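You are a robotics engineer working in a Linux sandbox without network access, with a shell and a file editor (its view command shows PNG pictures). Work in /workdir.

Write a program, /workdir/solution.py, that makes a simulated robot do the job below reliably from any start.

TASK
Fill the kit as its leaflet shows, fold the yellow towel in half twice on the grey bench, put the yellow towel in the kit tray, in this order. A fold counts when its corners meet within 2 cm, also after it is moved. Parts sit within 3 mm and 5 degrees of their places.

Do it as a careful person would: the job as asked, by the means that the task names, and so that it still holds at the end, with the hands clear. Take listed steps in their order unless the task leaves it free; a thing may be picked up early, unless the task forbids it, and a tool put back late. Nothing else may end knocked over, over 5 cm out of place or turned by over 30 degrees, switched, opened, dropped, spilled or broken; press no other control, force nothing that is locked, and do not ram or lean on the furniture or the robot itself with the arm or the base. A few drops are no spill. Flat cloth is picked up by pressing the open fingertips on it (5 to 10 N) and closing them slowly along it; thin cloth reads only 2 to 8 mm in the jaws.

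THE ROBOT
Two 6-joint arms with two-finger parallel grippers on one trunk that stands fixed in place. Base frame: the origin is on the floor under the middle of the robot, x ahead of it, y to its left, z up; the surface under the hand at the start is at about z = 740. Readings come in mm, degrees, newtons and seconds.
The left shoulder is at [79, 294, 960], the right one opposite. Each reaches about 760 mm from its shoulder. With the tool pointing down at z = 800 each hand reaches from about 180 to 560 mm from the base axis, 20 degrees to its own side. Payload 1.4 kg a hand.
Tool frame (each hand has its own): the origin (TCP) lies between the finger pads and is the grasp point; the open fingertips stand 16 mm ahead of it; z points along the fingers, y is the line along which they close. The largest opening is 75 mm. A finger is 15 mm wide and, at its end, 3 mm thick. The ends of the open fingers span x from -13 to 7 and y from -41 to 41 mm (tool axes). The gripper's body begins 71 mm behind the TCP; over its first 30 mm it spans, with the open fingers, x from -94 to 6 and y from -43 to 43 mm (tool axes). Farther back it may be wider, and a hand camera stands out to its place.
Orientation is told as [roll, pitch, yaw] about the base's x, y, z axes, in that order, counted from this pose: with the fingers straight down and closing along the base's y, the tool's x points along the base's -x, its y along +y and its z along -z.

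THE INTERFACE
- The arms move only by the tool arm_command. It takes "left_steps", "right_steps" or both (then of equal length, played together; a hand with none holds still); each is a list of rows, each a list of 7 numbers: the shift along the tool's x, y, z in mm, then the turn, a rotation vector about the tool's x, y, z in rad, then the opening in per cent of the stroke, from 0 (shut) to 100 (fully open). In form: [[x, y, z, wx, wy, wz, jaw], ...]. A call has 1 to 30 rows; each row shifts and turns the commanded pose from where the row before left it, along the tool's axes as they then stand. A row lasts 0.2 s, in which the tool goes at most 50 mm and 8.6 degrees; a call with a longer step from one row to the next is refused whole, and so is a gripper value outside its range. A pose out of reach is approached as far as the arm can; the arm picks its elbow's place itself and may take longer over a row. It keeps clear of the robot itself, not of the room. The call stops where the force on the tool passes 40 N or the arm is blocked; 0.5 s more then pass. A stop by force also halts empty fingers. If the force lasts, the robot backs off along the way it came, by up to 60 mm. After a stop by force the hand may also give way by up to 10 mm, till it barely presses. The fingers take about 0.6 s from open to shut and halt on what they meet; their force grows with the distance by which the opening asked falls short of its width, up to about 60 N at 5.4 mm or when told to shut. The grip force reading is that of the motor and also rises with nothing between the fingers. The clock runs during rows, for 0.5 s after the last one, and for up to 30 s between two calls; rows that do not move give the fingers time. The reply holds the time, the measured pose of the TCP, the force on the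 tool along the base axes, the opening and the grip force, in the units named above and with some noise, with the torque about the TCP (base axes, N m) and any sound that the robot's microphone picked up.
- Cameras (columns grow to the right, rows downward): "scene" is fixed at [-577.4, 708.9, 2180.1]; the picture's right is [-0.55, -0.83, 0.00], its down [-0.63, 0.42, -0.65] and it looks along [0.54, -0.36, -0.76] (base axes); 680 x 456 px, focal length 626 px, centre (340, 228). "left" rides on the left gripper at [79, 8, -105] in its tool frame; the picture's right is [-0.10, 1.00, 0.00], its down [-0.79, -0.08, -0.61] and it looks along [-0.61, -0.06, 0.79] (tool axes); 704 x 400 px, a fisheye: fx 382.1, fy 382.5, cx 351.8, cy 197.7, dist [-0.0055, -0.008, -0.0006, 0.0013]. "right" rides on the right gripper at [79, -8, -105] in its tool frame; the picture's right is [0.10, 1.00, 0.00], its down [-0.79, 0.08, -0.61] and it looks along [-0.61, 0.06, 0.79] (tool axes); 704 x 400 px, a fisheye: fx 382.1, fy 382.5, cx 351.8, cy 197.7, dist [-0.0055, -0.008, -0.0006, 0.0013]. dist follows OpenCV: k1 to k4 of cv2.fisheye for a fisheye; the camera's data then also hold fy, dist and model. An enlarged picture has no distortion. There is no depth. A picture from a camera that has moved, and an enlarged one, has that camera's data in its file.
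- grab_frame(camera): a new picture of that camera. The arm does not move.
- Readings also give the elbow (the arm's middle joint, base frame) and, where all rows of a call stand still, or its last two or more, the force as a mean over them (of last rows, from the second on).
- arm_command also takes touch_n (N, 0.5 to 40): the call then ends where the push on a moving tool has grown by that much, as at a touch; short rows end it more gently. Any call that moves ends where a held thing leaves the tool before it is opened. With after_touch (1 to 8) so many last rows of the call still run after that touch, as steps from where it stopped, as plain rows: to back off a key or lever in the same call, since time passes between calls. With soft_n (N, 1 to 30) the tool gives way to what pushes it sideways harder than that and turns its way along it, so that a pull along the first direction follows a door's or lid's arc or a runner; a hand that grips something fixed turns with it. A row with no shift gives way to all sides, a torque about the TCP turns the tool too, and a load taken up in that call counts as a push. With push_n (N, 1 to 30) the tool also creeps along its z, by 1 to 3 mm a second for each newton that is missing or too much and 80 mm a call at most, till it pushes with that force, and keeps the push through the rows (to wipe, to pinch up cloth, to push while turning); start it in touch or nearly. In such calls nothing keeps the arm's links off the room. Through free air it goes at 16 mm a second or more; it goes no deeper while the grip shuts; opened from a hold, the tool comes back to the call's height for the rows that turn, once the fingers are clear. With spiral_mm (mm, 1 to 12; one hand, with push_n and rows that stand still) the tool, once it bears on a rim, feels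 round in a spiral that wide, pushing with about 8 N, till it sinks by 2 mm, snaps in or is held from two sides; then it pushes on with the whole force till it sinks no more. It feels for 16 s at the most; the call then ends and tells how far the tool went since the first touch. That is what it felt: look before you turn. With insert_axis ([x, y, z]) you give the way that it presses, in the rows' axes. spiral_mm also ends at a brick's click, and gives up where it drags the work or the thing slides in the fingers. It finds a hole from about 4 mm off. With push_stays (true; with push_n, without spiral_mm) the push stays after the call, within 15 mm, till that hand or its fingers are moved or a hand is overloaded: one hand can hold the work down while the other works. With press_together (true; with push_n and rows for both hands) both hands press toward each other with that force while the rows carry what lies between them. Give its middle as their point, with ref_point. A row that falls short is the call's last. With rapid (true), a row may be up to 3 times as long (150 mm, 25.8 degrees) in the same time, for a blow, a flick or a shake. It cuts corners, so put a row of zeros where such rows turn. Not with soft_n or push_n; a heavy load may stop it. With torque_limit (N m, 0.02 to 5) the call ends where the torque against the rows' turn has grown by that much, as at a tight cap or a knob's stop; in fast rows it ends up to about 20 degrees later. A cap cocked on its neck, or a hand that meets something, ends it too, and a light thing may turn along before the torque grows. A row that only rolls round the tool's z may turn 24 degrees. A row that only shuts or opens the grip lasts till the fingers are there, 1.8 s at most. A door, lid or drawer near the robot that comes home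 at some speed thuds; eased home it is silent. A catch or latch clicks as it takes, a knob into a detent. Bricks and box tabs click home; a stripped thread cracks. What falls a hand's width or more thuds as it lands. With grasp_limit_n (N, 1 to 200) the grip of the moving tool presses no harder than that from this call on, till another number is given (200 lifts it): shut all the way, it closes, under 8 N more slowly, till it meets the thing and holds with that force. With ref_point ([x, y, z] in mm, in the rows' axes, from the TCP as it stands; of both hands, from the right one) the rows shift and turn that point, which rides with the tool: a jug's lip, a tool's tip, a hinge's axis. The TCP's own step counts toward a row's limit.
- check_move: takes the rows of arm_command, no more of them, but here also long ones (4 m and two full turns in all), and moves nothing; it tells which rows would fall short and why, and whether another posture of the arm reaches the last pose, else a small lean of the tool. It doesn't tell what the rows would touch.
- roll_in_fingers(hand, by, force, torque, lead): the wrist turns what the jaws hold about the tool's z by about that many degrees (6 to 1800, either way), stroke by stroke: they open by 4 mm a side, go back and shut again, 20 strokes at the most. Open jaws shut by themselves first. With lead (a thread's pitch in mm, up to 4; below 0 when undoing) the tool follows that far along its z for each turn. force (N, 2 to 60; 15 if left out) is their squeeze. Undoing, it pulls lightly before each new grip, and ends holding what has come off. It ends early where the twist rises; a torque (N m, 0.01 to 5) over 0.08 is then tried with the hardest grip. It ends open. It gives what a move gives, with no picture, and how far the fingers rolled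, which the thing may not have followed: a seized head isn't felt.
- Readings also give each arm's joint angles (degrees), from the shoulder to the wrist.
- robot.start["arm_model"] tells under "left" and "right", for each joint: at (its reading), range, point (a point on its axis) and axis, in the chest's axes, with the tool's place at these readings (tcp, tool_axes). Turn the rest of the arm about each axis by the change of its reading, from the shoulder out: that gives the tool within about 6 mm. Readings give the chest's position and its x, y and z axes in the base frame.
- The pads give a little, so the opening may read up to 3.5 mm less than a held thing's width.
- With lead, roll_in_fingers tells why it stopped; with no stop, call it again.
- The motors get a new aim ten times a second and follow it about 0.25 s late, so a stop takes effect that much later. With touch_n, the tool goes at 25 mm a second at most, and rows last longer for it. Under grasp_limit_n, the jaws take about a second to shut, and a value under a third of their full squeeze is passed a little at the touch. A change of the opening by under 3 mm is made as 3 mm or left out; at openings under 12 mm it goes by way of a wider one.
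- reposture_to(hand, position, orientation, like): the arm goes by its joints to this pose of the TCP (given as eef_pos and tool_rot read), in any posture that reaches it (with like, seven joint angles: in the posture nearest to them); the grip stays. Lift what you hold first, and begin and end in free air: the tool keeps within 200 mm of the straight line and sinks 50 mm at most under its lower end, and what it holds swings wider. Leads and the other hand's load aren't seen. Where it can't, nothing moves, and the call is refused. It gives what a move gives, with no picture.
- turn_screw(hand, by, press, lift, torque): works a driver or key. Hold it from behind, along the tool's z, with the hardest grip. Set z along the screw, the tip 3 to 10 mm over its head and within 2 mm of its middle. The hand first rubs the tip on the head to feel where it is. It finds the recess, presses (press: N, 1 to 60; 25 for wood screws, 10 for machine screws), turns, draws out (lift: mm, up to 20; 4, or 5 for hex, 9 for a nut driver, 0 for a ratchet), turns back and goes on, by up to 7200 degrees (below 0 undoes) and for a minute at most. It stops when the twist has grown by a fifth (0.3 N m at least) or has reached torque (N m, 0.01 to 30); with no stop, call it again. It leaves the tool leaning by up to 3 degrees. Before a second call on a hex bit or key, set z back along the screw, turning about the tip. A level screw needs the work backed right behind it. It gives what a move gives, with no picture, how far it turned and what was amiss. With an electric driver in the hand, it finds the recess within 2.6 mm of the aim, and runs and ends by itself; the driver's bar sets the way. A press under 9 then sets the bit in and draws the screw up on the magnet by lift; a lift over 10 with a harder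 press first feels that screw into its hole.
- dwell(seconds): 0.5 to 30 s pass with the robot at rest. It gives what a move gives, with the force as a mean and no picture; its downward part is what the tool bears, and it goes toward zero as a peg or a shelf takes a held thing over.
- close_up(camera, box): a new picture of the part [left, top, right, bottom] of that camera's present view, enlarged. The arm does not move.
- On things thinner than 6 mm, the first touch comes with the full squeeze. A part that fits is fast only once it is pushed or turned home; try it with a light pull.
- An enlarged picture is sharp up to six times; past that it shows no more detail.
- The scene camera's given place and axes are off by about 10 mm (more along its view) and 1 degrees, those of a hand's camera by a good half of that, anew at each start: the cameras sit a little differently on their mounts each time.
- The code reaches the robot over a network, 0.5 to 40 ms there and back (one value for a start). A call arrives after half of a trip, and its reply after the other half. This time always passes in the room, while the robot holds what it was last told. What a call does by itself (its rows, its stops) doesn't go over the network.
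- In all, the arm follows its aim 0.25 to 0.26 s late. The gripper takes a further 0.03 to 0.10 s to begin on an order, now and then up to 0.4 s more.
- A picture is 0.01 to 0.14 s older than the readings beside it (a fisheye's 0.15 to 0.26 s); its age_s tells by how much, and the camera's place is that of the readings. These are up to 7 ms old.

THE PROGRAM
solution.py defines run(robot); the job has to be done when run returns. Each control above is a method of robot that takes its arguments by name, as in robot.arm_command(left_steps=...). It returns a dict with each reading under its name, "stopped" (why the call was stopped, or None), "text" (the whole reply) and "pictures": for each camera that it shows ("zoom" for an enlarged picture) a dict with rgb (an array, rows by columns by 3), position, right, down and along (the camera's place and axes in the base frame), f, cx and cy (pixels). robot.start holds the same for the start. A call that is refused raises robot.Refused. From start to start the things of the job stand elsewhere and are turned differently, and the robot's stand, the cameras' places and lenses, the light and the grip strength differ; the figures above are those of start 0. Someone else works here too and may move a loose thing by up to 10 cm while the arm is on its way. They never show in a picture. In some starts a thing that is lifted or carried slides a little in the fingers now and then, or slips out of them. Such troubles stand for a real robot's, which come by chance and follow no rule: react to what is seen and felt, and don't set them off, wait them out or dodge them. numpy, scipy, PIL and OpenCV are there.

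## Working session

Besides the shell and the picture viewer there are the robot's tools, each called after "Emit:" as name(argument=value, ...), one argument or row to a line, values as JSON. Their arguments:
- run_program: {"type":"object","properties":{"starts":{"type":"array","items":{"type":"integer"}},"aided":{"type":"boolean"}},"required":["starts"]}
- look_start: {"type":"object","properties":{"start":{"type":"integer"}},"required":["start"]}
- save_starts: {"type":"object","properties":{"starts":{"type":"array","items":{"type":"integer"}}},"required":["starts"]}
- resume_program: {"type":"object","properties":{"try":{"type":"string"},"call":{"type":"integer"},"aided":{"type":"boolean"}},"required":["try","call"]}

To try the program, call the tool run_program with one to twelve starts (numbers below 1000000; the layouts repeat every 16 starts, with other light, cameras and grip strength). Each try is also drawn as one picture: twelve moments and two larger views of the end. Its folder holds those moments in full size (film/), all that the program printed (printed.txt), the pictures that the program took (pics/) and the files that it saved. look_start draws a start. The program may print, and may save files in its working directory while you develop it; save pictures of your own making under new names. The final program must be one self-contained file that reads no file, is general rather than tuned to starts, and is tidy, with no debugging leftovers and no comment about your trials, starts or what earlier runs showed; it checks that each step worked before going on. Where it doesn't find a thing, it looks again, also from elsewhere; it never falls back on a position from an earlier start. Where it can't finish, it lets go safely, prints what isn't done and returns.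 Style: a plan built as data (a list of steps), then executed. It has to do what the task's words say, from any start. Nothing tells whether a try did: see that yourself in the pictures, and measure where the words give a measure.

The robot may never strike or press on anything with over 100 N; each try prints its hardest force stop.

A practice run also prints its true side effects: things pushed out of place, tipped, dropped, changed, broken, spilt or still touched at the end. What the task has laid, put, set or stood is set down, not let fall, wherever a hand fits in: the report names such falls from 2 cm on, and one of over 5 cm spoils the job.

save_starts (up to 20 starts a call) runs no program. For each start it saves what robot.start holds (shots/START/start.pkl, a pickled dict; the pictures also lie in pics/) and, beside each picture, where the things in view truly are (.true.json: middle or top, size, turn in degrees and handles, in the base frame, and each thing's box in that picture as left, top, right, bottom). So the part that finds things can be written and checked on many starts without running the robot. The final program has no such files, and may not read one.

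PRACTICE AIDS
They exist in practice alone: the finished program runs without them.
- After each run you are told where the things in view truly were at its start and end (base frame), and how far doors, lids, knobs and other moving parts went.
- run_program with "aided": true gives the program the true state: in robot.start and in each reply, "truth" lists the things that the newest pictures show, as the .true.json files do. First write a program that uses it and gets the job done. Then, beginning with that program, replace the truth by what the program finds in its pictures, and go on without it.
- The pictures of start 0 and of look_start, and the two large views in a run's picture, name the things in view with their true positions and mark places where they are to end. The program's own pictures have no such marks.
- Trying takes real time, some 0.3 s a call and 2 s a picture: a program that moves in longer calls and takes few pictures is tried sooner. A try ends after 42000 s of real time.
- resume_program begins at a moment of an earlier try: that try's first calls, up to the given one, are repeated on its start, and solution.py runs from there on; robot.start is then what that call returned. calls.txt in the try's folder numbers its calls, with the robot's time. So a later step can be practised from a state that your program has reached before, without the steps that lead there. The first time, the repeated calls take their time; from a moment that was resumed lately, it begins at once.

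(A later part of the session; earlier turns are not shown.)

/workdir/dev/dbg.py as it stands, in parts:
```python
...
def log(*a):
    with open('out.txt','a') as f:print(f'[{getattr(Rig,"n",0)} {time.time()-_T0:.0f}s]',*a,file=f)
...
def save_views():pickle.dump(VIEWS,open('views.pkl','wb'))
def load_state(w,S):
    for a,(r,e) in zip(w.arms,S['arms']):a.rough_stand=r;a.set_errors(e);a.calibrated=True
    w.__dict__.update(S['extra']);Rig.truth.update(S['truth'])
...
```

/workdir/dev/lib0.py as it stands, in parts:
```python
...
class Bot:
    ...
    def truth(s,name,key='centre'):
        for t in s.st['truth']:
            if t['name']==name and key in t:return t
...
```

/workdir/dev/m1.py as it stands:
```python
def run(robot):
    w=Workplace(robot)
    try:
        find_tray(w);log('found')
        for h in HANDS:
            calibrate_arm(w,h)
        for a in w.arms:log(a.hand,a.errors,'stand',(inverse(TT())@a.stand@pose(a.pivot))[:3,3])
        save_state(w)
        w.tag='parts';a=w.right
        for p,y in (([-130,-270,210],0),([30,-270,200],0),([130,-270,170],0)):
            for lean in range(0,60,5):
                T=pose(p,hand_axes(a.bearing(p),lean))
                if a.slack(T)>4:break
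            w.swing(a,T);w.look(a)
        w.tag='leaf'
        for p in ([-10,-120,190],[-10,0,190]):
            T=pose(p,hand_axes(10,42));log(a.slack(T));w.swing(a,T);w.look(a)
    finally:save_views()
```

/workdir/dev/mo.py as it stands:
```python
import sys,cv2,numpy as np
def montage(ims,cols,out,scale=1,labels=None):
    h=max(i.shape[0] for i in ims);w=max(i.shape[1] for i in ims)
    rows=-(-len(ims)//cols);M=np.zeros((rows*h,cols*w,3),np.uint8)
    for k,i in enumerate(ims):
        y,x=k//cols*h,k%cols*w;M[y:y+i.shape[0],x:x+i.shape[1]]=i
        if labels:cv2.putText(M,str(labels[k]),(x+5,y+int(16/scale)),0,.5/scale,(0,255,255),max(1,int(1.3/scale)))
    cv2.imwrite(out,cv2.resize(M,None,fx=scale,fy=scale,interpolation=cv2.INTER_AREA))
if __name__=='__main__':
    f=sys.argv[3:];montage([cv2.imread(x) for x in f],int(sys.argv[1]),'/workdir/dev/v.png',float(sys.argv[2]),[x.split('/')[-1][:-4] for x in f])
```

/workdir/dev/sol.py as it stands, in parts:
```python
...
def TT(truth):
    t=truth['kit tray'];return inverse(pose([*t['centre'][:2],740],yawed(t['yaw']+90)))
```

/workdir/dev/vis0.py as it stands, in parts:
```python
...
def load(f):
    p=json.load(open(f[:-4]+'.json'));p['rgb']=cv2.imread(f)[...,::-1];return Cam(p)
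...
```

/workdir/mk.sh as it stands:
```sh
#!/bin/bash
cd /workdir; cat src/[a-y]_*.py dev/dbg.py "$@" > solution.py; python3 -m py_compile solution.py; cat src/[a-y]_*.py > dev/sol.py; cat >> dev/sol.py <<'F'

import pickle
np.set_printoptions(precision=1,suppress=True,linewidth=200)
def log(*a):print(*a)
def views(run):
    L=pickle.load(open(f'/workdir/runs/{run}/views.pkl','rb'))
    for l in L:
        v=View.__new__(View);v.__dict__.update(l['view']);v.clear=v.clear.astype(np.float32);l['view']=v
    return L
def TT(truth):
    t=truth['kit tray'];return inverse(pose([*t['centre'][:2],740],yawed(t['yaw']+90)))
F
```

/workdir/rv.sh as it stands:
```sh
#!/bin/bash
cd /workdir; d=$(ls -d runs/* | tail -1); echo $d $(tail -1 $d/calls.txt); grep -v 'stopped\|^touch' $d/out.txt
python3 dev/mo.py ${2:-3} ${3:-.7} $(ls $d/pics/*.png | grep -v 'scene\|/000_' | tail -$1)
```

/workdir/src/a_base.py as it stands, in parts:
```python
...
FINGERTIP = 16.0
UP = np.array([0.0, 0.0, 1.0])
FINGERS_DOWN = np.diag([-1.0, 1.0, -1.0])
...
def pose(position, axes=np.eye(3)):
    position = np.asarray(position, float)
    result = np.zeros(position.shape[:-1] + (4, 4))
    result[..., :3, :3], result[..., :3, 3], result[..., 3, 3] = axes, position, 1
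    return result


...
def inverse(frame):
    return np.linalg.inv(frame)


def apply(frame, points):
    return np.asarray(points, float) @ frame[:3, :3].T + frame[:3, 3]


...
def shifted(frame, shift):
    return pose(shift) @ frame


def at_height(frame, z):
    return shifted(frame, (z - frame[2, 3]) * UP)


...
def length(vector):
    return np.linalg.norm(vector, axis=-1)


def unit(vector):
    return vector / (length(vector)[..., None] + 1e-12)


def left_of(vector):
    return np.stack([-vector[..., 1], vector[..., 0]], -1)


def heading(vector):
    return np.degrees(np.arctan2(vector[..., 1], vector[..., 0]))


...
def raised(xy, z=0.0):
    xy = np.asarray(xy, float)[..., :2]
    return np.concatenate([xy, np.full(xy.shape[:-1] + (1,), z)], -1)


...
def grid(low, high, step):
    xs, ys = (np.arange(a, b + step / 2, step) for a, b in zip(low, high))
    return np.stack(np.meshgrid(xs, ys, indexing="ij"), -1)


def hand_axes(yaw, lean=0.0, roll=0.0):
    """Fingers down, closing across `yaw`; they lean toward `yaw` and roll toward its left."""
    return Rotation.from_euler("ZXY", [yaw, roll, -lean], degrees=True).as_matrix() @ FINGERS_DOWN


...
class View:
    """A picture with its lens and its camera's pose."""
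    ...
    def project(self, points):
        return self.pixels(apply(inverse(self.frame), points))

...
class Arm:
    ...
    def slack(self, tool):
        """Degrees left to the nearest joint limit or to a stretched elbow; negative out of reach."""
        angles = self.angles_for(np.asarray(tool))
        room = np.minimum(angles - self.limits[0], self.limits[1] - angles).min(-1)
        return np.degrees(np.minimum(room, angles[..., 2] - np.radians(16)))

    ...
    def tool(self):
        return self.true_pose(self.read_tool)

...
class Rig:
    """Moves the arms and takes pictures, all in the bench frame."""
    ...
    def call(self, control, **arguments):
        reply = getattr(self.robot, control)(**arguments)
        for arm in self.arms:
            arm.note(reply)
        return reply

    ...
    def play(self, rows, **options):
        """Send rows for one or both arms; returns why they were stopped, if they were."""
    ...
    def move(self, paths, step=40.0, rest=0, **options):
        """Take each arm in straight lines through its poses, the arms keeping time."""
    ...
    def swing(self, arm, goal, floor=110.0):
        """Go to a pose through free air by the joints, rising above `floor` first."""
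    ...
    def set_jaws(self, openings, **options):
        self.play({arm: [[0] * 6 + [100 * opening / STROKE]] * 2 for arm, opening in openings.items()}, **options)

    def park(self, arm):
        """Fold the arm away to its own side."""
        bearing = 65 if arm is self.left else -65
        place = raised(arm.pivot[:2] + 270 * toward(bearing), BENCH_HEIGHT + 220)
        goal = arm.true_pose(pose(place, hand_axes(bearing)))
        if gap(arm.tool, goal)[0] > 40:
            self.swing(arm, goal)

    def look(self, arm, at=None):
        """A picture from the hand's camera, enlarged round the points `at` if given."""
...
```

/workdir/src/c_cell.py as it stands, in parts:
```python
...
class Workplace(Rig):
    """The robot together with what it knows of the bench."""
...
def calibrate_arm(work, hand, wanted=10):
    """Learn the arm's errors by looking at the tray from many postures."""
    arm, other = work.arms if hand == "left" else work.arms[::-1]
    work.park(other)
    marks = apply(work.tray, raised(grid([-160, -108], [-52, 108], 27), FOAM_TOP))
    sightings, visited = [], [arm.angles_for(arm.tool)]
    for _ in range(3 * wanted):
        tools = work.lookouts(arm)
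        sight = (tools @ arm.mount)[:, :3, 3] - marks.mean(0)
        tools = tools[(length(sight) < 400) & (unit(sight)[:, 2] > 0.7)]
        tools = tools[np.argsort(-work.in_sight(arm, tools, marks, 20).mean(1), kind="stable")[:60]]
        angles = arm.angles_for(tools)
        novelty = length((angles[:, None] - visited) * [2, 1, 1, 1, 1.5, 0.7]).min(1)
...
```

Emit:
run_program(
  starts=[12,2,7,9],
  aided=true,
)

```text
start 12: the program crashed; ended at 13 s after 5 calls; force stops 0; side effects: none; picture: runs/019_start12/film.png
truly, at the start (base frame, mm): red plum stamp middle [544.0, -384.0, 760.0], turned -145.0 degrees; blue wave stamp middle [236.0, -366.0, 760.0], turned -152.0 degrees; green pine stamp middle [437.0, -390.0, 760.0], turned 10.0 degrees; purple iris stamp middle [486.0, -334.0, 760.0], turned -20.0 degrees; red ink jar middle [313.0, -261.0, 760.0], turned 162.0 degrees; blue ink jar middle [334.0, -370.0, 760.0], turned -70.0 degrees; green ink jar middle [480.0, -277.0, 760.0], turned 2.0 degrees; yellow towel middle [368.0, 324.0, 759.0], its own corners [[394.0, 341.0, 741.0], [380.0, 239.0, 746.0], [397.0, 271.0, 793.0], [275.0, 432.0, 741.0]], 26% lying open; grey bench top [535.0, 80.0, 740.0], turned 90.0 degrees; kit tray top [449.0, -105.0, 745.0], turned 90.0 degrees; kit tray middle [395.0, -105.0, 753.0], turned -90.0 degrees
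truly, at the end (base frame, mm): red plum stamp middle [544.0, -384.0, 760.0], turned -145.0 degrees; blue wave stamp middle [236.0, -366.0, 760.0], turned -152.0 degrees; green pine stamp middle [437.0, -390.0, 760.0], turned 10.0 degrees; purple iris stamp middle [486.0, -334.0, 760.0], turned -20.0 degrees; red ink jar middle [313.0, -261.0, 760.0], turned 162.0 degrees; blue ink jar middle [334.0, -370.0, 760.0], turned -70.0 degrees; green ink jar middle [480.0, -277.0, 760.0], turned 2.0 degrees; yellow towel middle [368.0, 324.0, 759.0], its own corners [[394.0, 341.0, 741.0], [380.0, 239.0, 746.0], [397.0, 271.0, 793.0], [275.0, 432.0, 741.0]], 26% lying open; grey bench top [535.0, 80.0, 740.0], turned 90.0 degrees; kit tray top [449.0, -105.0, 745.0], turned 90.0 degrees
Traceback (most recent call last):
  File "solution.py", line 701, in run
    calibrate_arm(w,h)
    ~~~~~~~~~~~~~^^^^^
  File "solution.py", line 648, in calibrate_arm
    sight = (tools @ arm.mount)[:, :3, 3] - marks.mean(0)
            ~~~~~~~~~~~~~~~~~~~~~~~~~~~~~~^~~~~~~~~~~~~~~
ValueError: operands could not be broadcast together with shapes (12067,3) (9,3)

start 2: the program crashed; ended at 40 s after 18 calls; force stops 0; side effects: none; picture: runs/019_start2/film.png
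truly, at the start (base frame, mm): red plum stamp middle [108.0, -607.0, 760.0], turned -100.0 degrees; blue wave stamp middle [163.0, -573.0, 760.0], turned -99.0 degrees; green pine stamp middle [55.0, -700.0, 760.0], turned -9.0 degrees; purple iris stamp middle [230.0, -596.0, 760.0], turned 93.0 degrees; red ink jar middle [49.0, -541.0, 760.0], turned 155.0 degrees; blue ink jar middle [270.0, -676.0, 760.0], turned 75.0 degrees; green ink jar middle [122.0, -505.0, 760.0], turned -170.0 degrees; yellow towel middle [475.0, -167.0, 760.0], its own corners [[499.0, -188.0, 742.0], [404.0, -223.0, 752.0], [433.0, -208.0, 785.0], [522.0, -24.0, 741.0]], 28% lying open; grey bench top [470.0, -357.0, 740.0], turned 45.0 degrees; kit tray top [279.0, -427.0, 745.0], turned 45.0 degrees; kit tray middle [240.0, -389.0, 753.0], turned -135.0 degrees
truly, at the end (base frame, mm): red plum stamp middle [108.0, -607.0, 760.0], turned -100.0 degrees; blue wave stamp middle [163.0, -573.0, 760.0], turned -99.0 degrees; green pine stamp middle [55.0, -700.0, 760.0], turned -9.0 degrees; purple iris stamp middle [230.0, -596.0, 760.0], turned 93.0 degrees; red ink jar middle [49.0, -541.0, 760.0], turned 155.0 degrees; blue ink jar middle [270.0, -676.0, 760.0], turned 75.0 degrees; green ink jar middle [122.0, -505.0, 760.0], turned -170.0 degrees; yellow towel middle [475.0, -167.0, 760.0], its own corners [[499.0, -188.0, 742.0], [404.0, -223.0, 752.0], [433.0, -208.0, 785.0], [522.0, -24.0, 741.0]], 28% lying open; grey bench top [470.0, -357.0, 740.0], turned 45.0 degrees; kit tray top [279.0, -427.0, 745.0], turned 45.0 degrees; kit leaflet middle [543.0, -526.0, 873.0], turned -126.0 degrees; kit tray middle [240.0, -389.0, 753.0], turned -135.0 degrees
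Traceback (most recent call last):
  File "solution.py", line 699, in run
    find_tray(w);log('found')
    ~~~~~~~~~^^^
  File "solution.py", line 637, in find_tray
    raise Failure("the kit tray is nowhere to be seen")
<run_path>.Failure: the kit tray is nowhere to be seen

start 7: the program crashed; ended at 12 s after 5 calls; force stops 0; side effects: none; picture: runs/019_start7/film.png
truly, at the start (base frame, mm): red plum stamp middle [451.0, -370.0, 760.0], turned 154.0 degrees; blue wave stamp middle [568.0, -199.0, 760.0], turned -55.0 degrees; green pine stamp middle [654.0, -255.0, 760.0], turned 27.0 degrees; purple iris stamp middle [410.0, -156.0, 760.0], turned -72.0 degrees; red ink jar middle [733.0, -232.0, 760.0], turned -146.0 degrees; blue ink jar middle [547.0, -281.0, 760.0], turned 126.0 degrees; green ink jar middle [435.0, -262.0, 760.0], turned 105.0 degrees; yellow towel middle [435.0, 380.0, 759.0], its own corners [[459.0, 392.0, 741.0], [424.0, 289.0, 741.0], [448.0, 324.0, 782.0], [360.0, 477.0, 741.0]], 24% lying open; grey bench top [635.0, 180.0, 740.0], turned 90.0 degrees; kit tray top [549.0, -5.0, 745.0], turned 90.0 degrees; kit tray middle [495.0, -5.0, 753.0], turned -90.0 degrees
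truly, at the end (base frame, mm): red plum stamp middle [451.0, -370.0, 760.0], turned 154.0 degrees; blue wave stamp middle [568.0, -199.0, 760.0], turned -55.0 degrees; green pine stamp middle [654.0, -255.0, 760.0], turned 27.0 degrees; purple iris stamp middle [410.0, -156.0, 760.0], turned -72.0 degrees; red ink jar middle [733.0, -232.0, 760.0], turned -146.0 degrees; blue ink jar middle [547.0, -281.0, 760.0], turned 126.0 degrees; green ink jar middle [435.0, -262.0, 760.0], turned 105.0 degrees; yellow towel middle [435.0, 380.0, 759.0], its own corners [[459.0, 392.0, 741.0], [424.0, 289.0, 741.0], [448.0, 324.0, 782.0], [360.0, 477.0, 741.0]], 24% lying open; grey bench top [635.0, 180.0, 740.0], turned 90.0 degrees; kit tray top [549.0, -5.0, 745.0], turned 90.0 degrees
Traceback (most recent call last):
  File "solution.py", line 701, in run
    calibrate_arm(w,h)
    ~~~~~~~~~~~~~^^^^^
  File "solution.py", line 648, in calibrate_arm
    sight = (tools @ arm.mount)[:, :3, 3] - marks.mean(0)
            ~~~~~~~~~~~~~~~~~~~~~~~~~~~~~~^~~~~~~~~~~~~~~
ValueError: operands could not be broadcast together with shapes (12941,3) (9,3)

start 9: the program crashed; ended at 12 s after 5 calls; force stops 0; side effects: none; picture: runs/019_start9/film.png
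truly, at the start (base frame, mm): red plum stamp middle [506.0, -339.0, 760.0], turned -142.0 degrees; blue wave stamp middle [296.0, -207.0, 760.0], turned 104.0 degrees; green pine stamp middle [530.0, -241.0, 760.0], turned 134.0 degrees; purple iris stamp middle [349.0, -208.0, 760.0], turned -15.0 degrees; red ink jar middle [324.0, -272.0, 760.0], turned -88.0 degrees; blue ink jar middle [428.0, -254.0, 760.0], turned 73.0 degrees; green ink jar middle [313.0, -339.0, 760.0], turned -12.0 degrees; yellow towel middle [367.0, 284.0, 762.0], its own corners [[390.0, 289.0, 741.0], [382.0, 202.0, 741.0], [358.0, 213.0, 796.0], [301.0, 408.0, 741.0]], 28% lying open; grey bench top [535.0, 130.0, 740.0], turned 90.0 degrees; kit tray top [449.0, -55.0, 745.0], turned 90.0 degrees; kit tray middle [395.0, -55.0, 753.0], turned -90.0 degrees
truly, at the end (base frame, mm): red plum stamp middle [506.0, -339.0, 760.0], turned -142.0 degrees; blue wave stamp middle [296.0, -207.0, 760.0], turned 104.0 degrees; green pine stamp middle [530.0, -241.0, 760.0], turned 134.0 degrees; purple iris stamp middle [349.0, -208.0, 760.0], turned -15.0 degrees; red ink jar middle [324.0, -272.0, 760.0], turned -88.0 degrees; blue ink jar middle [428.0, -254.0, 760.0], turned 73.0 degrees; green ink jar middle [313.0, -339.0, 760.0], turned -12.0 degrees; yellow towel middle [367.0, 284.0, 762.0], its own corners [[390.0, 289.0, 741.0], [382.0, 202.0, 741.0], [358.0, 213.0, 796.0], [301.0, 408.0, 741.0]], 28% lying open; grey bench top [535.0, 130.0, 740.0], turned 90.0 degrees; kit tray top [449.0, -55.0, 745.0], turned 90.0 degrees
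Traceback (most recent call last):
  File "solution.py", line 701, in run
    calibrate_arm(w,h)
    ~~~~~~~~~~~~~^^^^^
  File "solution.py", line 648, in calibrate_arm
    sight = (tools @ arm.mount)[:, :3, 3] - marks.mean(0)
            ~~~~~~~~~~~~~~~~~~~~~~~~~~~~~~^~~~~~~~~~~~~~~
ValueError: operands could not be broadcast together with shapes (12543,3) (9,3)
```

```bash
cd /workdir; for d in runs/019*; do echo $d; grep -v 'cal .* [1-9] \[' $d/out.txt; done
```

```text
runs/019_start12
[4 6s] found
runs/019_start2
runs/019_start7
[4 6s] found
runs/019_start9
[4 6s] foundgrep: runs/019_start2/out.txt: No such file or directory
```

Emit:
look_start(
  start=18,
)

```text
clock: 0.0
left_eef_pos: [267.4, -48.1, 957.3]
left_tool_rot: [0.0, 0.2, -0.3]
left_ft_force: [0.5, 0.8, 0.6]
left_wrist_torque: [-0.01, 0.03, 0.0]
left_width: 75.0
left_grip_force: 0.0
left_joint angles: [54.1, 37.1, 0.0, 60.5, 82.6, 89.8, 53.8]
left_elbow: [165.1, 155.0, 1170.0]
right_eef_pos: [70.3, -662.6, 947.9]
right_tool_rot: [0.2, 0.6, -0.2]
right_ft_force: [-0.7, -0.9, -0.3]
right_wrist_torque: [-0.01, 0.0, -0.02]
right_width: 75.0
right_grip_force: 0.0
right_joint angles: [-81.3, 21.4, 0.0, 86.6, 72.3, 90.5, -81.0]
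right_elbow: [77.9, -415.2, 1205.9]
chest position: [0.0, 0.1, 960.1]
chest axes: [[1.0, 0.0, 0.0], [0.0, 1.0, 0.0], [0.0, 0.0, 1.0]]
pictures: runs/020_start18/pics/000_scene.png, runs/020_start18/pics/000_right.png, runs/020_start18/pics/000_left.png
```

```bash
cd /workdir; ls runs/019_start2/film | tail -4; python3 dev/mo.py 2 1 shots/2/pics/000_scene.png $(ls runs/019_start2/film/*.png | tail -2) shots/2/pics/000_left.png
```

```text
08_30s.png
09_40s.png
10_40s.png
11_40s.png
```

View /workdir/dev/v.png

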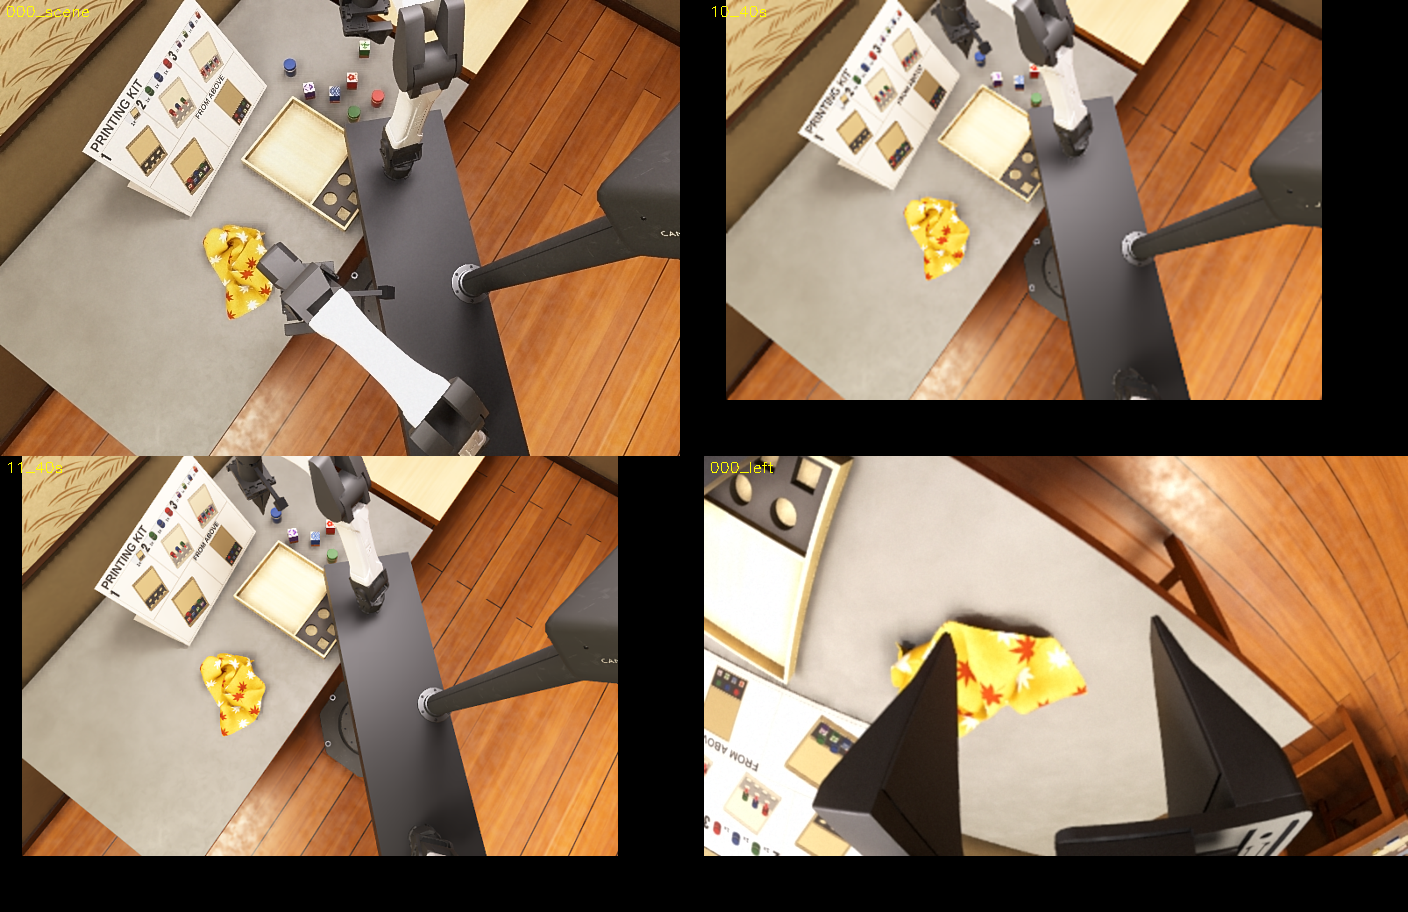

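```bash
cd /workdir; sed -i 's/marks = apply(work.tray, raised(grid(\[-160, -108\], \[-52, 108\], 27), FOAM_TOP))/marks = apply(work.tray, raised(grid([-160, -108], [-52, 108], 27), FOAM_TOP)).reshape(-1, 3)/' src/c_cell.py
cat >> dev/dbg.py <<'E'
import traceback
def guarded(f):
    def run(robot):
        try:f(robot)
        except Exception:log(traceback.format_exc()[-1500:])
        finally:save_views()
    return run
E
sed -i 's/^def run(robot):/@guarded\ndef run(robot):/' dev/m1.py; ./mk.sh dev/m1.py
```

```text
(no output)
```

Emit:
run_program(
  starts=[12],
  aided=true,
)

```text
start 12: the program ran to its end; ended at 144 s after 64 calls; force stops 0; side effects: none; picture: runs/021_start12/film.png
truly, at the start (base frame, mm): red plum stamp middle [544.0, -384.0, 760.0], turned -145.0 degrees; blue wave stamp middle [236.0, -366.0, 760.0], turned -152.0 degrees; green pine stamp middle [437.0, -390.0, 760.0], turned 10.0 degrees; purple iris stamp middle [486.0, -334.0, 760.0], turned -20.0 degrees; red ink jar middle [313.0, -261.0, 760.0], turned 162.0 degrees; blue ink jar middle [334.0, -370.0, 760.0], turned -70.0 degrees; green ink jar middle [480.0, -277.0, 760.0], turned 2.0 degrees; yellow towel middle [368.0, 324.0, 759.0], its own corners [[394.0, 341.0, 741.0], [380.0, 239.0, 746.0], [397.0, 271.0, 793.0], [275.0, 432.0, 741.0]], 26% lying open; grey bench top [535.0, 80.0, 740.0], turned 90.0 degrees; kit tray top [449.0, -105.0, 745.0], turned 90.0 degrees; kit tray middle [395.0, -105.0, 753.0], turned -90.0 degrees
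truly, at the end (base frame, mm): red plum stamp middle [544.0, -384.0, 760.0], turned -145.0 degrees; blue wave stamp middle [236.0, -366.0, 760.0], turned -152.0 degrees; green pine stamp middle [437.0, -390.0, 760.0], turned 10.0 degrees; purple iris stamp middle [486.0, -334.0, 760.0], turned -20.0 degrees; red ink jar middle [313.0, -261.0, 760.0], turned 162.0 degrees; blue ink jar middle [334.0, -370.0, 760.0], turned -70.0 degrees; green ink jar middle [480.0, -277.0, 760.0], turned 2.0 degrees; yellow towel middle [368.0, 324.0, 759.0], its own corners [[394.0, 341.0, 741.0], [380.0, 239.0, 746.0], [397.0, 271.0, 793.0], [275.0, 432.0, 741.0]], 26% lying open; grey bench top [535.0, 80.0, 740.0], turned 90.0 degrees; kit tray top [449.0, -105.0, 745.0], turned 90.0 degrees; kit tray middle [395.0, -105.0, 753.0], turned -90.0 degrees; kit leaflet middle [728.0, -167.0, 873.0], turned -96.0 degrees
```

```bash
cd /workdir; ./rv.sh 25 5 .45
```

```text
runs/021_start12 64 144.1 s grab_frame
[4 6s] found
[8 13s] cal left 1 [0.]
[11 18s] cal left 2 [0.2 0.1]
[14 24s] cal left 3 [0.3 0.4 0.5]
[17 28s] cal left 4 [0.5 0.6 0.7 0.8]
[19 31s] cal left 5 [0.7 0.7 0.8 1.2 0.7]
[21 34s] cal left 6 [0.6 0.8 0.8 1.2 1.  0.8]
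[23 37s] cal left 7 [0.6 0.8 0.9 1.3 1.  0.8 0.6]
[25 39s] cal left 8 [0.6 1.  0.9 1.2 1.  0.8 0.6 0.9]
[27 42s] cal left 9 [0.6 1.  0.9 1.2 1.1 0.7 0.7 0.9 0.6]
[29 46s] cal left 10 [0.6 1.  1.  1.2 1.1 0.9 0.7 0.8 0.7 1. ]
[34 55s] cal right 1 [0.]
[37 60s] cal right 2 [0.2 0.2]
[40 65s] cal right 3 [0.4 0.6 0.7]
[42 68s] cal right 4 [0.5 1.  0.7 0.8]
[44 72s] cal right 5 [0.9 0.9 0.9 0.7 0.9]
[46 74s] cal right 6 [1.3 1.2 1.1 0.9 0.9 1.1]
[48 77s] cal right 7 [1.3 1.3 1.1 0.9 1.  1.  0.8]
[50 81s] cal right 8 [1.4 1.4 1.  0.8 1.1 1.  0.9 0.7]
[52 84s] cal right 9 [1.3 1.4 1.1 0.9 1.1 1.1 0.9 0.6 1.1]
[54 87s] cal right 10 [1.2 1.4 1.2 0.8 1.2 1.2 0.9 0.6 1.2 1.1]
[54 87s] left [-7.6  3.1  0.4  0.2 -1.1  1.5  0.4  0.6 -0.8 -0.6 -0.4 -0.1  2.1  8.6  0.5 -0.3 -0.2  0.3 -0.2 -0.2 -0.2] stand [ 60.1 299.7 960.4]
[54 87s] right [16.1 -7.8  0.1 -0.1 -0.9  1.8 -0.1  1.3  0.6  1.2 -1.7  0.6  4.2  0.9  0.   0.   0.1  0.3 -0.4 -0.  -0.1] stand [  68.4 -302.8  960.1]
[60 93s] 40.724713852447074
[62 95s] 52.62128886978946
```

View /workdir/dev/v.png

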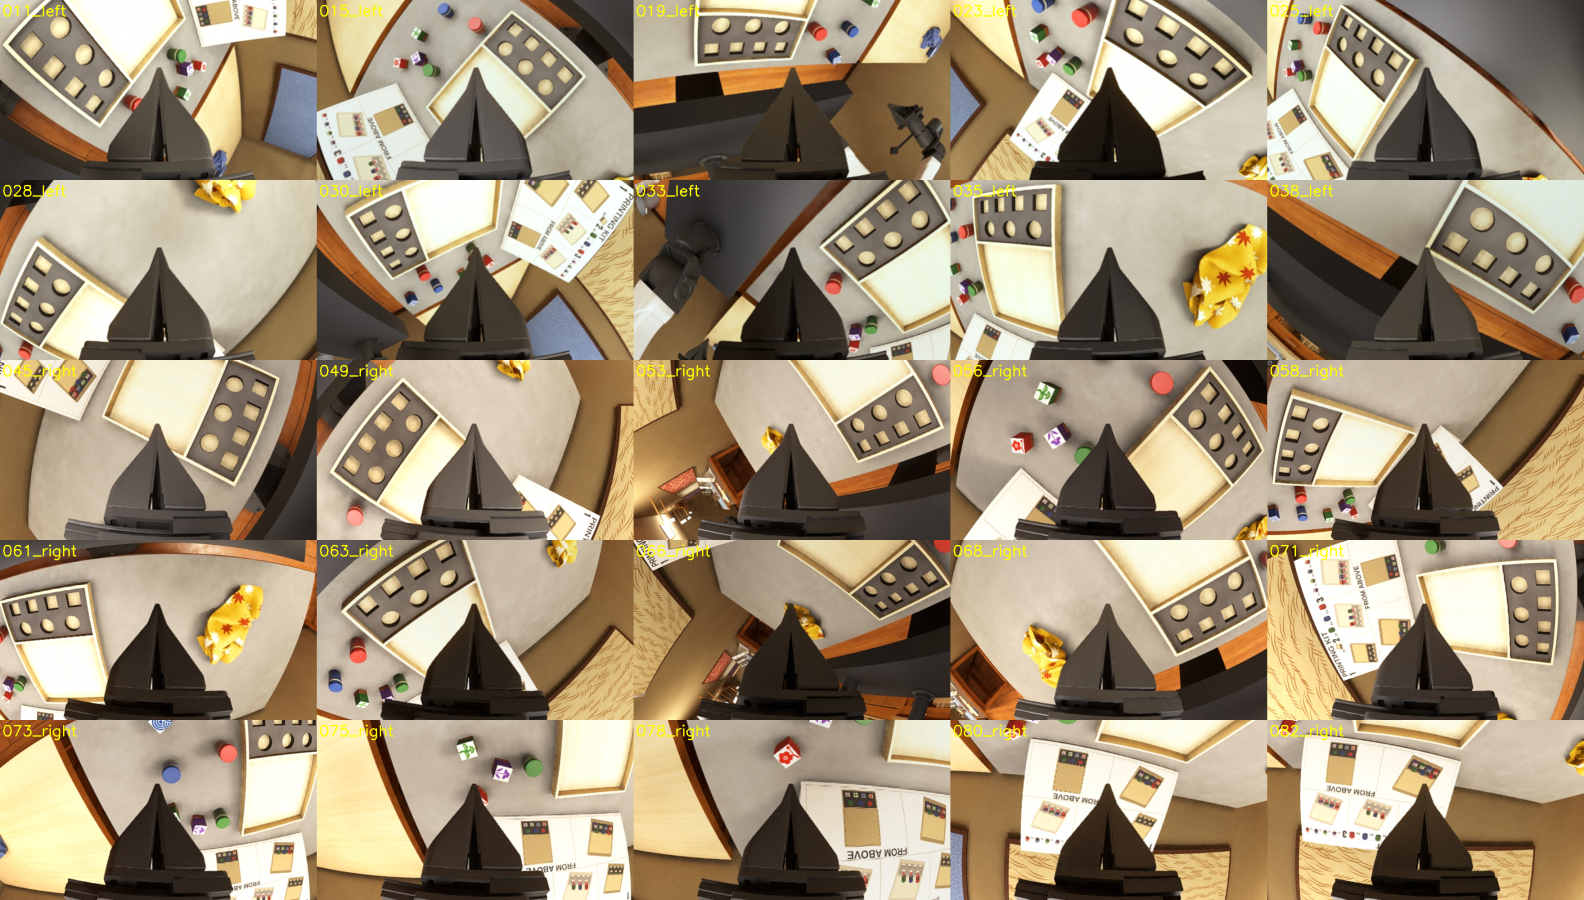

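```bash
cd /workdir; cp runs/021_start12/state.pkl dev/state12.pkl; cat > dev/h2.py <<'E'
def begin(robot,s=12):
    global w,L,R
    st=pickle.load(open(f'/workdir/shots/{s}/start.pkl','rb'));cur=robot.start
    robot.start=st;w=Workplace(robot);load_state(w,pickle.load(open(f'/workdir/dev/state{s}.pkl','rb')));w.sc=View(st['pictures']['scene'])
    w.call('dwell',seconds=.5);L,R=w.arms
    for a in w.arms:a.jaw=0 if a.width<11 else a.width
    return w
def C():return apply(TT(),Rig.truth['yellow towel']['own_corners'])
def scene(c,r=260):
    u,v=w.sc.project(apply(inverse(TT()),raised(c) if len(c)==2 else c));k=w.sc.focal[0]*r/length(w.sc.eye-apply(inverse(TT()),raised(c)))
    w.call('close_up',camera='scene',box=[int(max(0,u-k*1.3)),int(max(0,v-k)),int(min(680,u+k*1.3)),int(min(456,v+k))])
def say(t):log(t,*[x for a in w.arms for x in (apply(a.tool,[0,0,16]),a.width)],C().round().astype(int).tolist(),Rig.truth['yellow towel']['lies_open'])
def tip_pose(place,axes):
    axes=np.asarray(axes);drop=np.minimum(axes[...,2,0]*7,axes[...,2,0]*-13)
    return pose(np.asarray(place,float)-FINGERTIP*axes[...,2]-drop[...,None]*UP,axes)
def ease(arm,place,yaw,lean=0,roll=0,k=1.0):
    d=grid([-60,-60],[60,60],3).reshape(-1,2);T=tip_pose(place,Rotation.from_euler('ZXY',np.c_[np.full(len(d),yaw),roll+d[:,1],-lean-d[:,0]],degrees=True).as_matrix()@FINGERS_DOWN)
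    return T[np.argmin(length(d*[1,k])+100*np.maximum(4-arm.slack(T),0))]
def pinch(G,opening=55,push=7,n=8):
    w.set_jaws({a:opening for a in G})
    for a,T in G.items():w.swing(a,shifted(T,[0,0,30]))
    w.move({a:[shifted(T,[0,0,10])] for a,T in G.items()},step=10);w.move({a:[shifted(T,[0,0,1])] for a,T in G.items()},step=5);say('above')
    j=opening/.75;w.play({a:[[0]*6+[j]]*6+[[0]*6+[x] for x in np.linspace(j,0,n+1)[1:]]+[[0]*7]*3 for a in G},push_n=push);say('shut')
    w.play({a:[[0,0,-8,0,0,0,0]]*2 for a in G});say('unload')
def lookb():
    for a in w.arms:w.look(a)
def away():
    w.move({a:[at_height(a.tool,max(a.tool[2,3],120))] for a in w.arms});w.park(R);w.swing(L,pose([-130,80,190],hand_axes(-50)));scene(C().mean(0),230);say('end')
E
cat > dev/e5.py <<'E'
@guarded
def run(robot):
    begin(robot);scene([60,380]);say('start');c=C()[:,:2];t=unit(c[2]-c[1]);n=-left_of(t);yaw=heading(t)
    P={R:c[1]+25*t+5*n,L:c[2]-25*t+5*n}
    G={a:ease(a,raised(P[a]),yaw,k=9) for a in P};pinch(G,55);lookb()
    lean={a:np.degrees(np.arcsin(G[a][:2,2]@t)) for a in P};log(lean.values())
    def go(path,step=25):w.move({a:[ease(a,raised(P[a]+s*n,z),yaw,lean[a],roll) for s,z,roll in path] for a in P},step=step,rest=2)
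    go([(10,40,0),(20,120,0),(20,200,0),(0,270,0),(-10,330,0)]);say('hang');scene([-80,380,100]);lookb()
    go([(0,300,0),(60,235,0),(120,175,0),(170,125,0)],15);say('half');scene([-20,380,50]);lookb()
    go([(120,130,10),(70,105,25),(40,70,40)],15);say('over');scene([-20,380,50]);lookb()
    go([(25,30,45),(20,10,45)],10);say('down');scene([-20,380,50]);lookb()
E
./mk.sh dev/h2.py dev/e5.py
```

```text
(no output)
```

Emit:
resume_program(
  try="runs/017_start12",
  call=119,
  aided=true,
)

```text
start 12: the program ran to its end; ended at 227 s after 27 calls; force stops 0; side effects: kit towel is still touched; picture: runs/022_start12/film.png
truly, at the start (base frame, mm): red plum stamp middle [544.0, -384.0, 760.0], turned -145.0 degrees; blue wave stamp middle [236.0, -366.0, 760.0], turned -152.0 degrees; green pine stamp middle [437.0, -390.0, 760.0], turned 10.0 degrees; purple iris stamp middle [486.0, -334.0, 760.0], turned -20.0 degrees; red ink jar middle [313.0, -261.0, 760.0], turned 162.0 degrees; blue ink jar middle [334.0, -370.0, 760.0], turned -70.0 degrees; green ink jar middle [480.0, -277.0, 760.0], turned 2.0 degrees; yellow towel middle [368.0, 324.0, 759.0], its own corners [[394.0, 341.0, 741.0], [380.0, 239.0, 746.0], [397.0, 271.0, 793.0], [275.0, 432.0, 741.0]], 26% lying open; grey bench top [535.0, 80.0, 740.0], turned 90.0 degrees; kit tray top [449.0, -105.0, 745.0], turned 90.0 degrees; kit tray middle [395.0, -105.0, 753.0], turned -90.0 degrees
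truly, at the end (base frame, mm): red plum stamp middle [544.0, -384.0, 760.0], turned -145.0 degrees; green pine stamp middle [437.0, -390.0, 760.0], turned 10.0 degrees; purple iris stamp middle [486.0, -334.0, 760.0], turned -20.0 degrees; green ink jar middle [480.0, -277.0, 760.0], turned 2.0 degrees; yellow towel middle [384.0, 261.0, 745.0], its own corners [[317.0, 88.0, 741.0], [312.0, 131.0, 747.0], [368.0, 437.0, 767.0], [335.0, 400.0, 741.0]], 46% lying open; kit tray top [449.0, -105.0, 745.0], turned 90.0 degrees; kit tray middle [395.0, -105.0, 753.0], turned -90.0 degrees
```

```bash
cd /workdir; ./rv.sh 15 3 .65
```

```text
runs/022_start12 146 227.3 s grab_frame
[2 13s] start [-162.9  722.   145.1] 74.5 [ -97.  -291.2  145.2] 29.9 [[201, 184, 5], [-105, 231, 1], [-61, 549, 3], [239, 505, 11]] 0.99
[7 20s] above [-59.  524.4   3.1] 54.6 [-97.6 255.2   3.3] 55.1 [[201, 184, 5], [-107, 232, 1], [-61, 549, 3], [239, 505, 11]] 0.99
[8 46s] shut [-48.2 523.9   2.1] 5.8 [-93.3 260.2   1.7] 2.0 [[185, 178, 3], [-94, 241, 1], [-48, 549, 17], [232, 500, 11]] 0.95
[9 51s] unload [-56.3 523.2   5.7] 1.9 [-92.5 259.6   2.3] 2.0 [[185, 178, 3], [-94, 241, 1], [-54, 550, 21], [230, 500, 11]] 0.95
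[11 53s] dict_values([np.float64(5.999999999999981), np.float64(0.0)])
[12 64s] hang [-69.4 520.1 329.7] 1.9 [-104.4  258.5  316.5] 2.0 [[-97, 227, 27], [-107, 244, 306], [-71, 545, 349], [-63, 545, 37]] 0.08
[16 79s] half [109.3 503.7 132.5] 1.9 [ 68.5 237.5 135.8] 2.0 [[-73, 196, 1], [66, 222, 128], [112, 530, 148], [-61, 504, 4]] 0.55
[20 90s] over [-14.4 516.9  70.3] 1.9 [-51.6 249.4  72.5] 1.9 [[-77, 195, 1], [-59, 234, 65], [-2, 539, 86], [-59, 504, 4]] 0.46
[24 100s] down [-42.2 520.1  13.5] 1.7 [-77.9 251.6  14. ] 1.9 [[-78, 193, 1], [-83, 236, 7], [-27, 542, 27], [-60, 505, 1]] 0.46
```

View /workdir/dev/v.png

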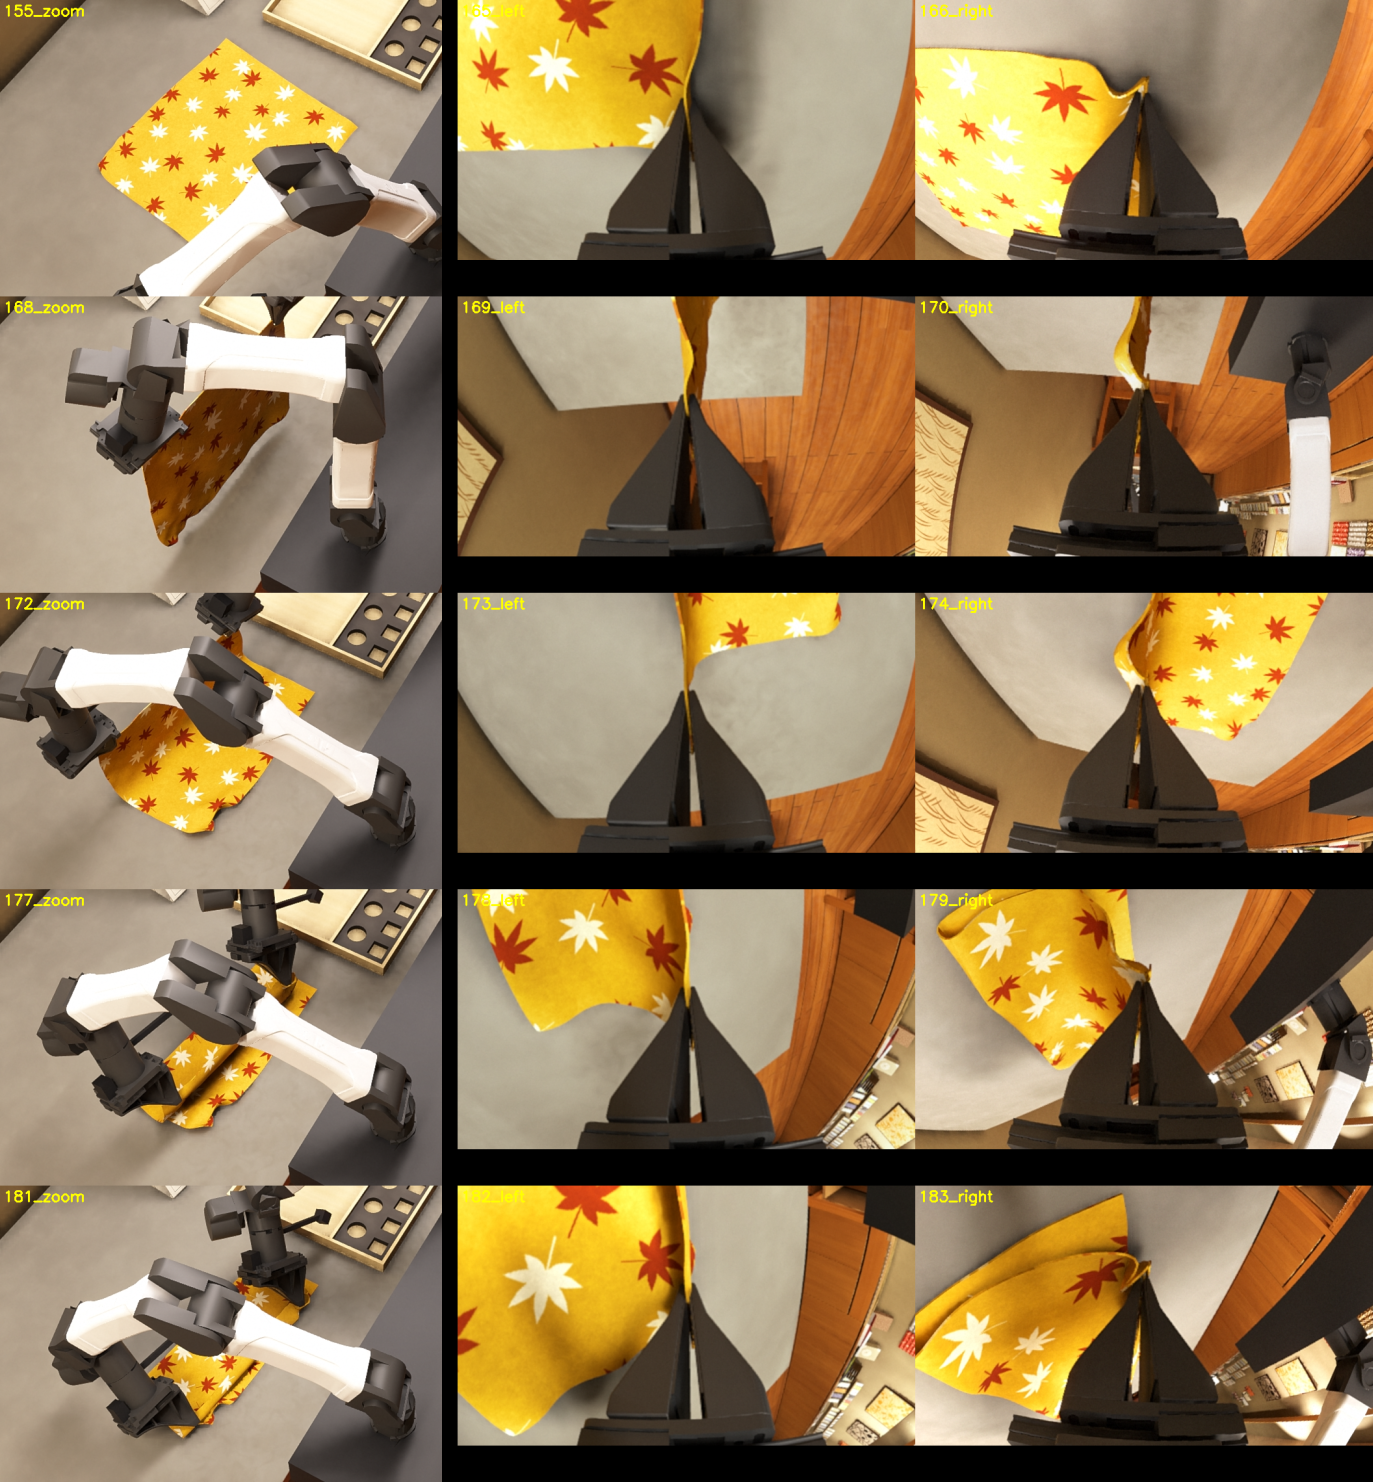

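```bash
cd /workdir; cat > dev/e5.py <<'E'
@guarded
def run(robot):
    begin(robot);scene([-20,380,50]);say('start');c=C()[:,:2];t=unit(c[3]-c[0]);n=-left_of(t);yaw=heading(t)
    P={R:c[0]+20*t,L:c[3]-20*t};lean={R:6,L:0}
    def go(path,step=25,**k):w.move({a:[ease(a,raised(P[a]+s*n,z),yaw,lean[a],roll) for s,z,roll in path] for a in P},step=step,rest=2)
    go([(110,130,10),(60,105,25),(30,70,40)],15);say('over')
    go([(18,30,45),(14,10,45)],10);say('down');lookb()
    w.set_jaws({a:14 for a in P});say('open');lookb()
    go([(-20,14,45)],5);say('back');lookb()
    away()
E
./mk.sh dev/h2.py dev/e5.py
```

```text
(no output)
```

Emit:
resume_program(
  try="runs/022_start12",
  call=135,
  aided=true,
)

```text
start 12: the program ran to its end; ended at 240 s after 16 calls; force stops 0; side effects: none; picture: runs/023_start12/film.png
truly, at the start (base frame, mm): red plum stamp middle [544.0, -384.0, 760.0], turned -145.0 degrees; blue wave stamp middle [236.0, -366.0, 760.0], turned -152.0 degrees; green pine stamp middle [437.0, -390.0, 760.0], turned 10.0 degrees; purple iris stamp middle [486.0, -334.0, 760.0], turned -20.0 degrees; red ink jar middle [313.0, -261.0, 760.0], turned 162.0 degrees; blue ink jar middle [334.0, -370.0, 760.0], turned -70.0 degrees; green ink jar middle [480.0, -277.0, 760.0], turned 2.0 degrees; yellow towel middle [368.0, 324.0, 759.0], its own corners [[394.0, 341.0, 741.0], [380.0, 239.0, 746.0], [397.0, 271.0, 793.0], [275.0, 432.0, 741.0]], 26% lying open; grey bench top [535.0, 80.0, 740.0], turned 90.0 degrees; kit tray top [449.0, -105.0, 745.0], turned 90.0 degrees; kit tray middle [395.0, -105.0, 753.0], turned -90.0 degrees
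truly, at the end (base frame, mm): red plum stamp middle [544.0, -384.0, 760.0], turned -145.0 degrees; blue wave stamp middle [236.0, -366.0, 760.0], turned -152.0 degrees; green pine stamp middle [437.0, -390.0, 760.0], turned 10.0 degrees; purple iris stamp middle [486.0, -334.0, 760.0], turned -20.0 degrees; red ink jar middle [313.0, -261.0, 760.0], turned 162.0 degrees; blue ink jar middle [334.0, -370.0, 760.0], turned -70.0 degrees; green ink jar middle [480.0, -277.0, 760.0], turned 2.0 degrees; yellow towel middle [371.0, 247.0, 743.0], its own corners [[292.0, 90.0, 741.0], [299.0, 81.0, 741.0], [285.0, 404.0, 747.0], [320.0, 419.0, 741.0]], 52% lying open; grey bench top [535.0, 80.0, 740.0], turned 90.0 degrees; kit tray top [449.0, -105.0, 745.0], turned 90.0 degrees
```

```bash
cd /workdir; ./rv.sh 7 4 .55
```

```text
runs/023_start12 151 240.0 s close_up
[2 59s] start [109.3 503.6 132.5] 1.9 [ 68.4 237.5 136. ] 2.0 [[-73, 196, 1], [66, 222, 128], [112, 530, 148], [-61, 504, 4]] 0.55
[3 66s] over [-23.8 482.2  69.9] 1.9 [-38.1 212.3  71.4] 1.9 [[-96, 195, 1], [-43, 196, 65], [-14, 507, 83], [-46, 501, 7]] 0.47
[4 74s] down [-54.8 484.8  13. ] 1.7 [-60.  215.7  17.3] 1.9 [[-96, 196, 1], [-67, 200, 10], [-43, 509, 25], [-45, 522, 1]] 0.48
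[7 79s] open [-53.2 486.   11.7] 13.8 [-63.9 211.3  12. ] 13.8 [[-95, 195, 1], [-88, 186, 1], [-50, 510, 24], [-46, 523, 1]] 0.5
[10 85s] back [-81.3 486.8  11. ] 13.8 [-90.1 214.1  13. ] 13.8 [[-103, 195, 1], [-96, 186, 1], [-82, 512, 18], [-75, 525, 1]] 0.5
[16 93s] end [-83.9 486.7  48.4] 13.8 [-207.3 -431.2  200.7] 13.8 [[-103, 195, 1], [-96, 186, 1], [-110, 509, 7], [-75, 524, 1]] 0.52
```

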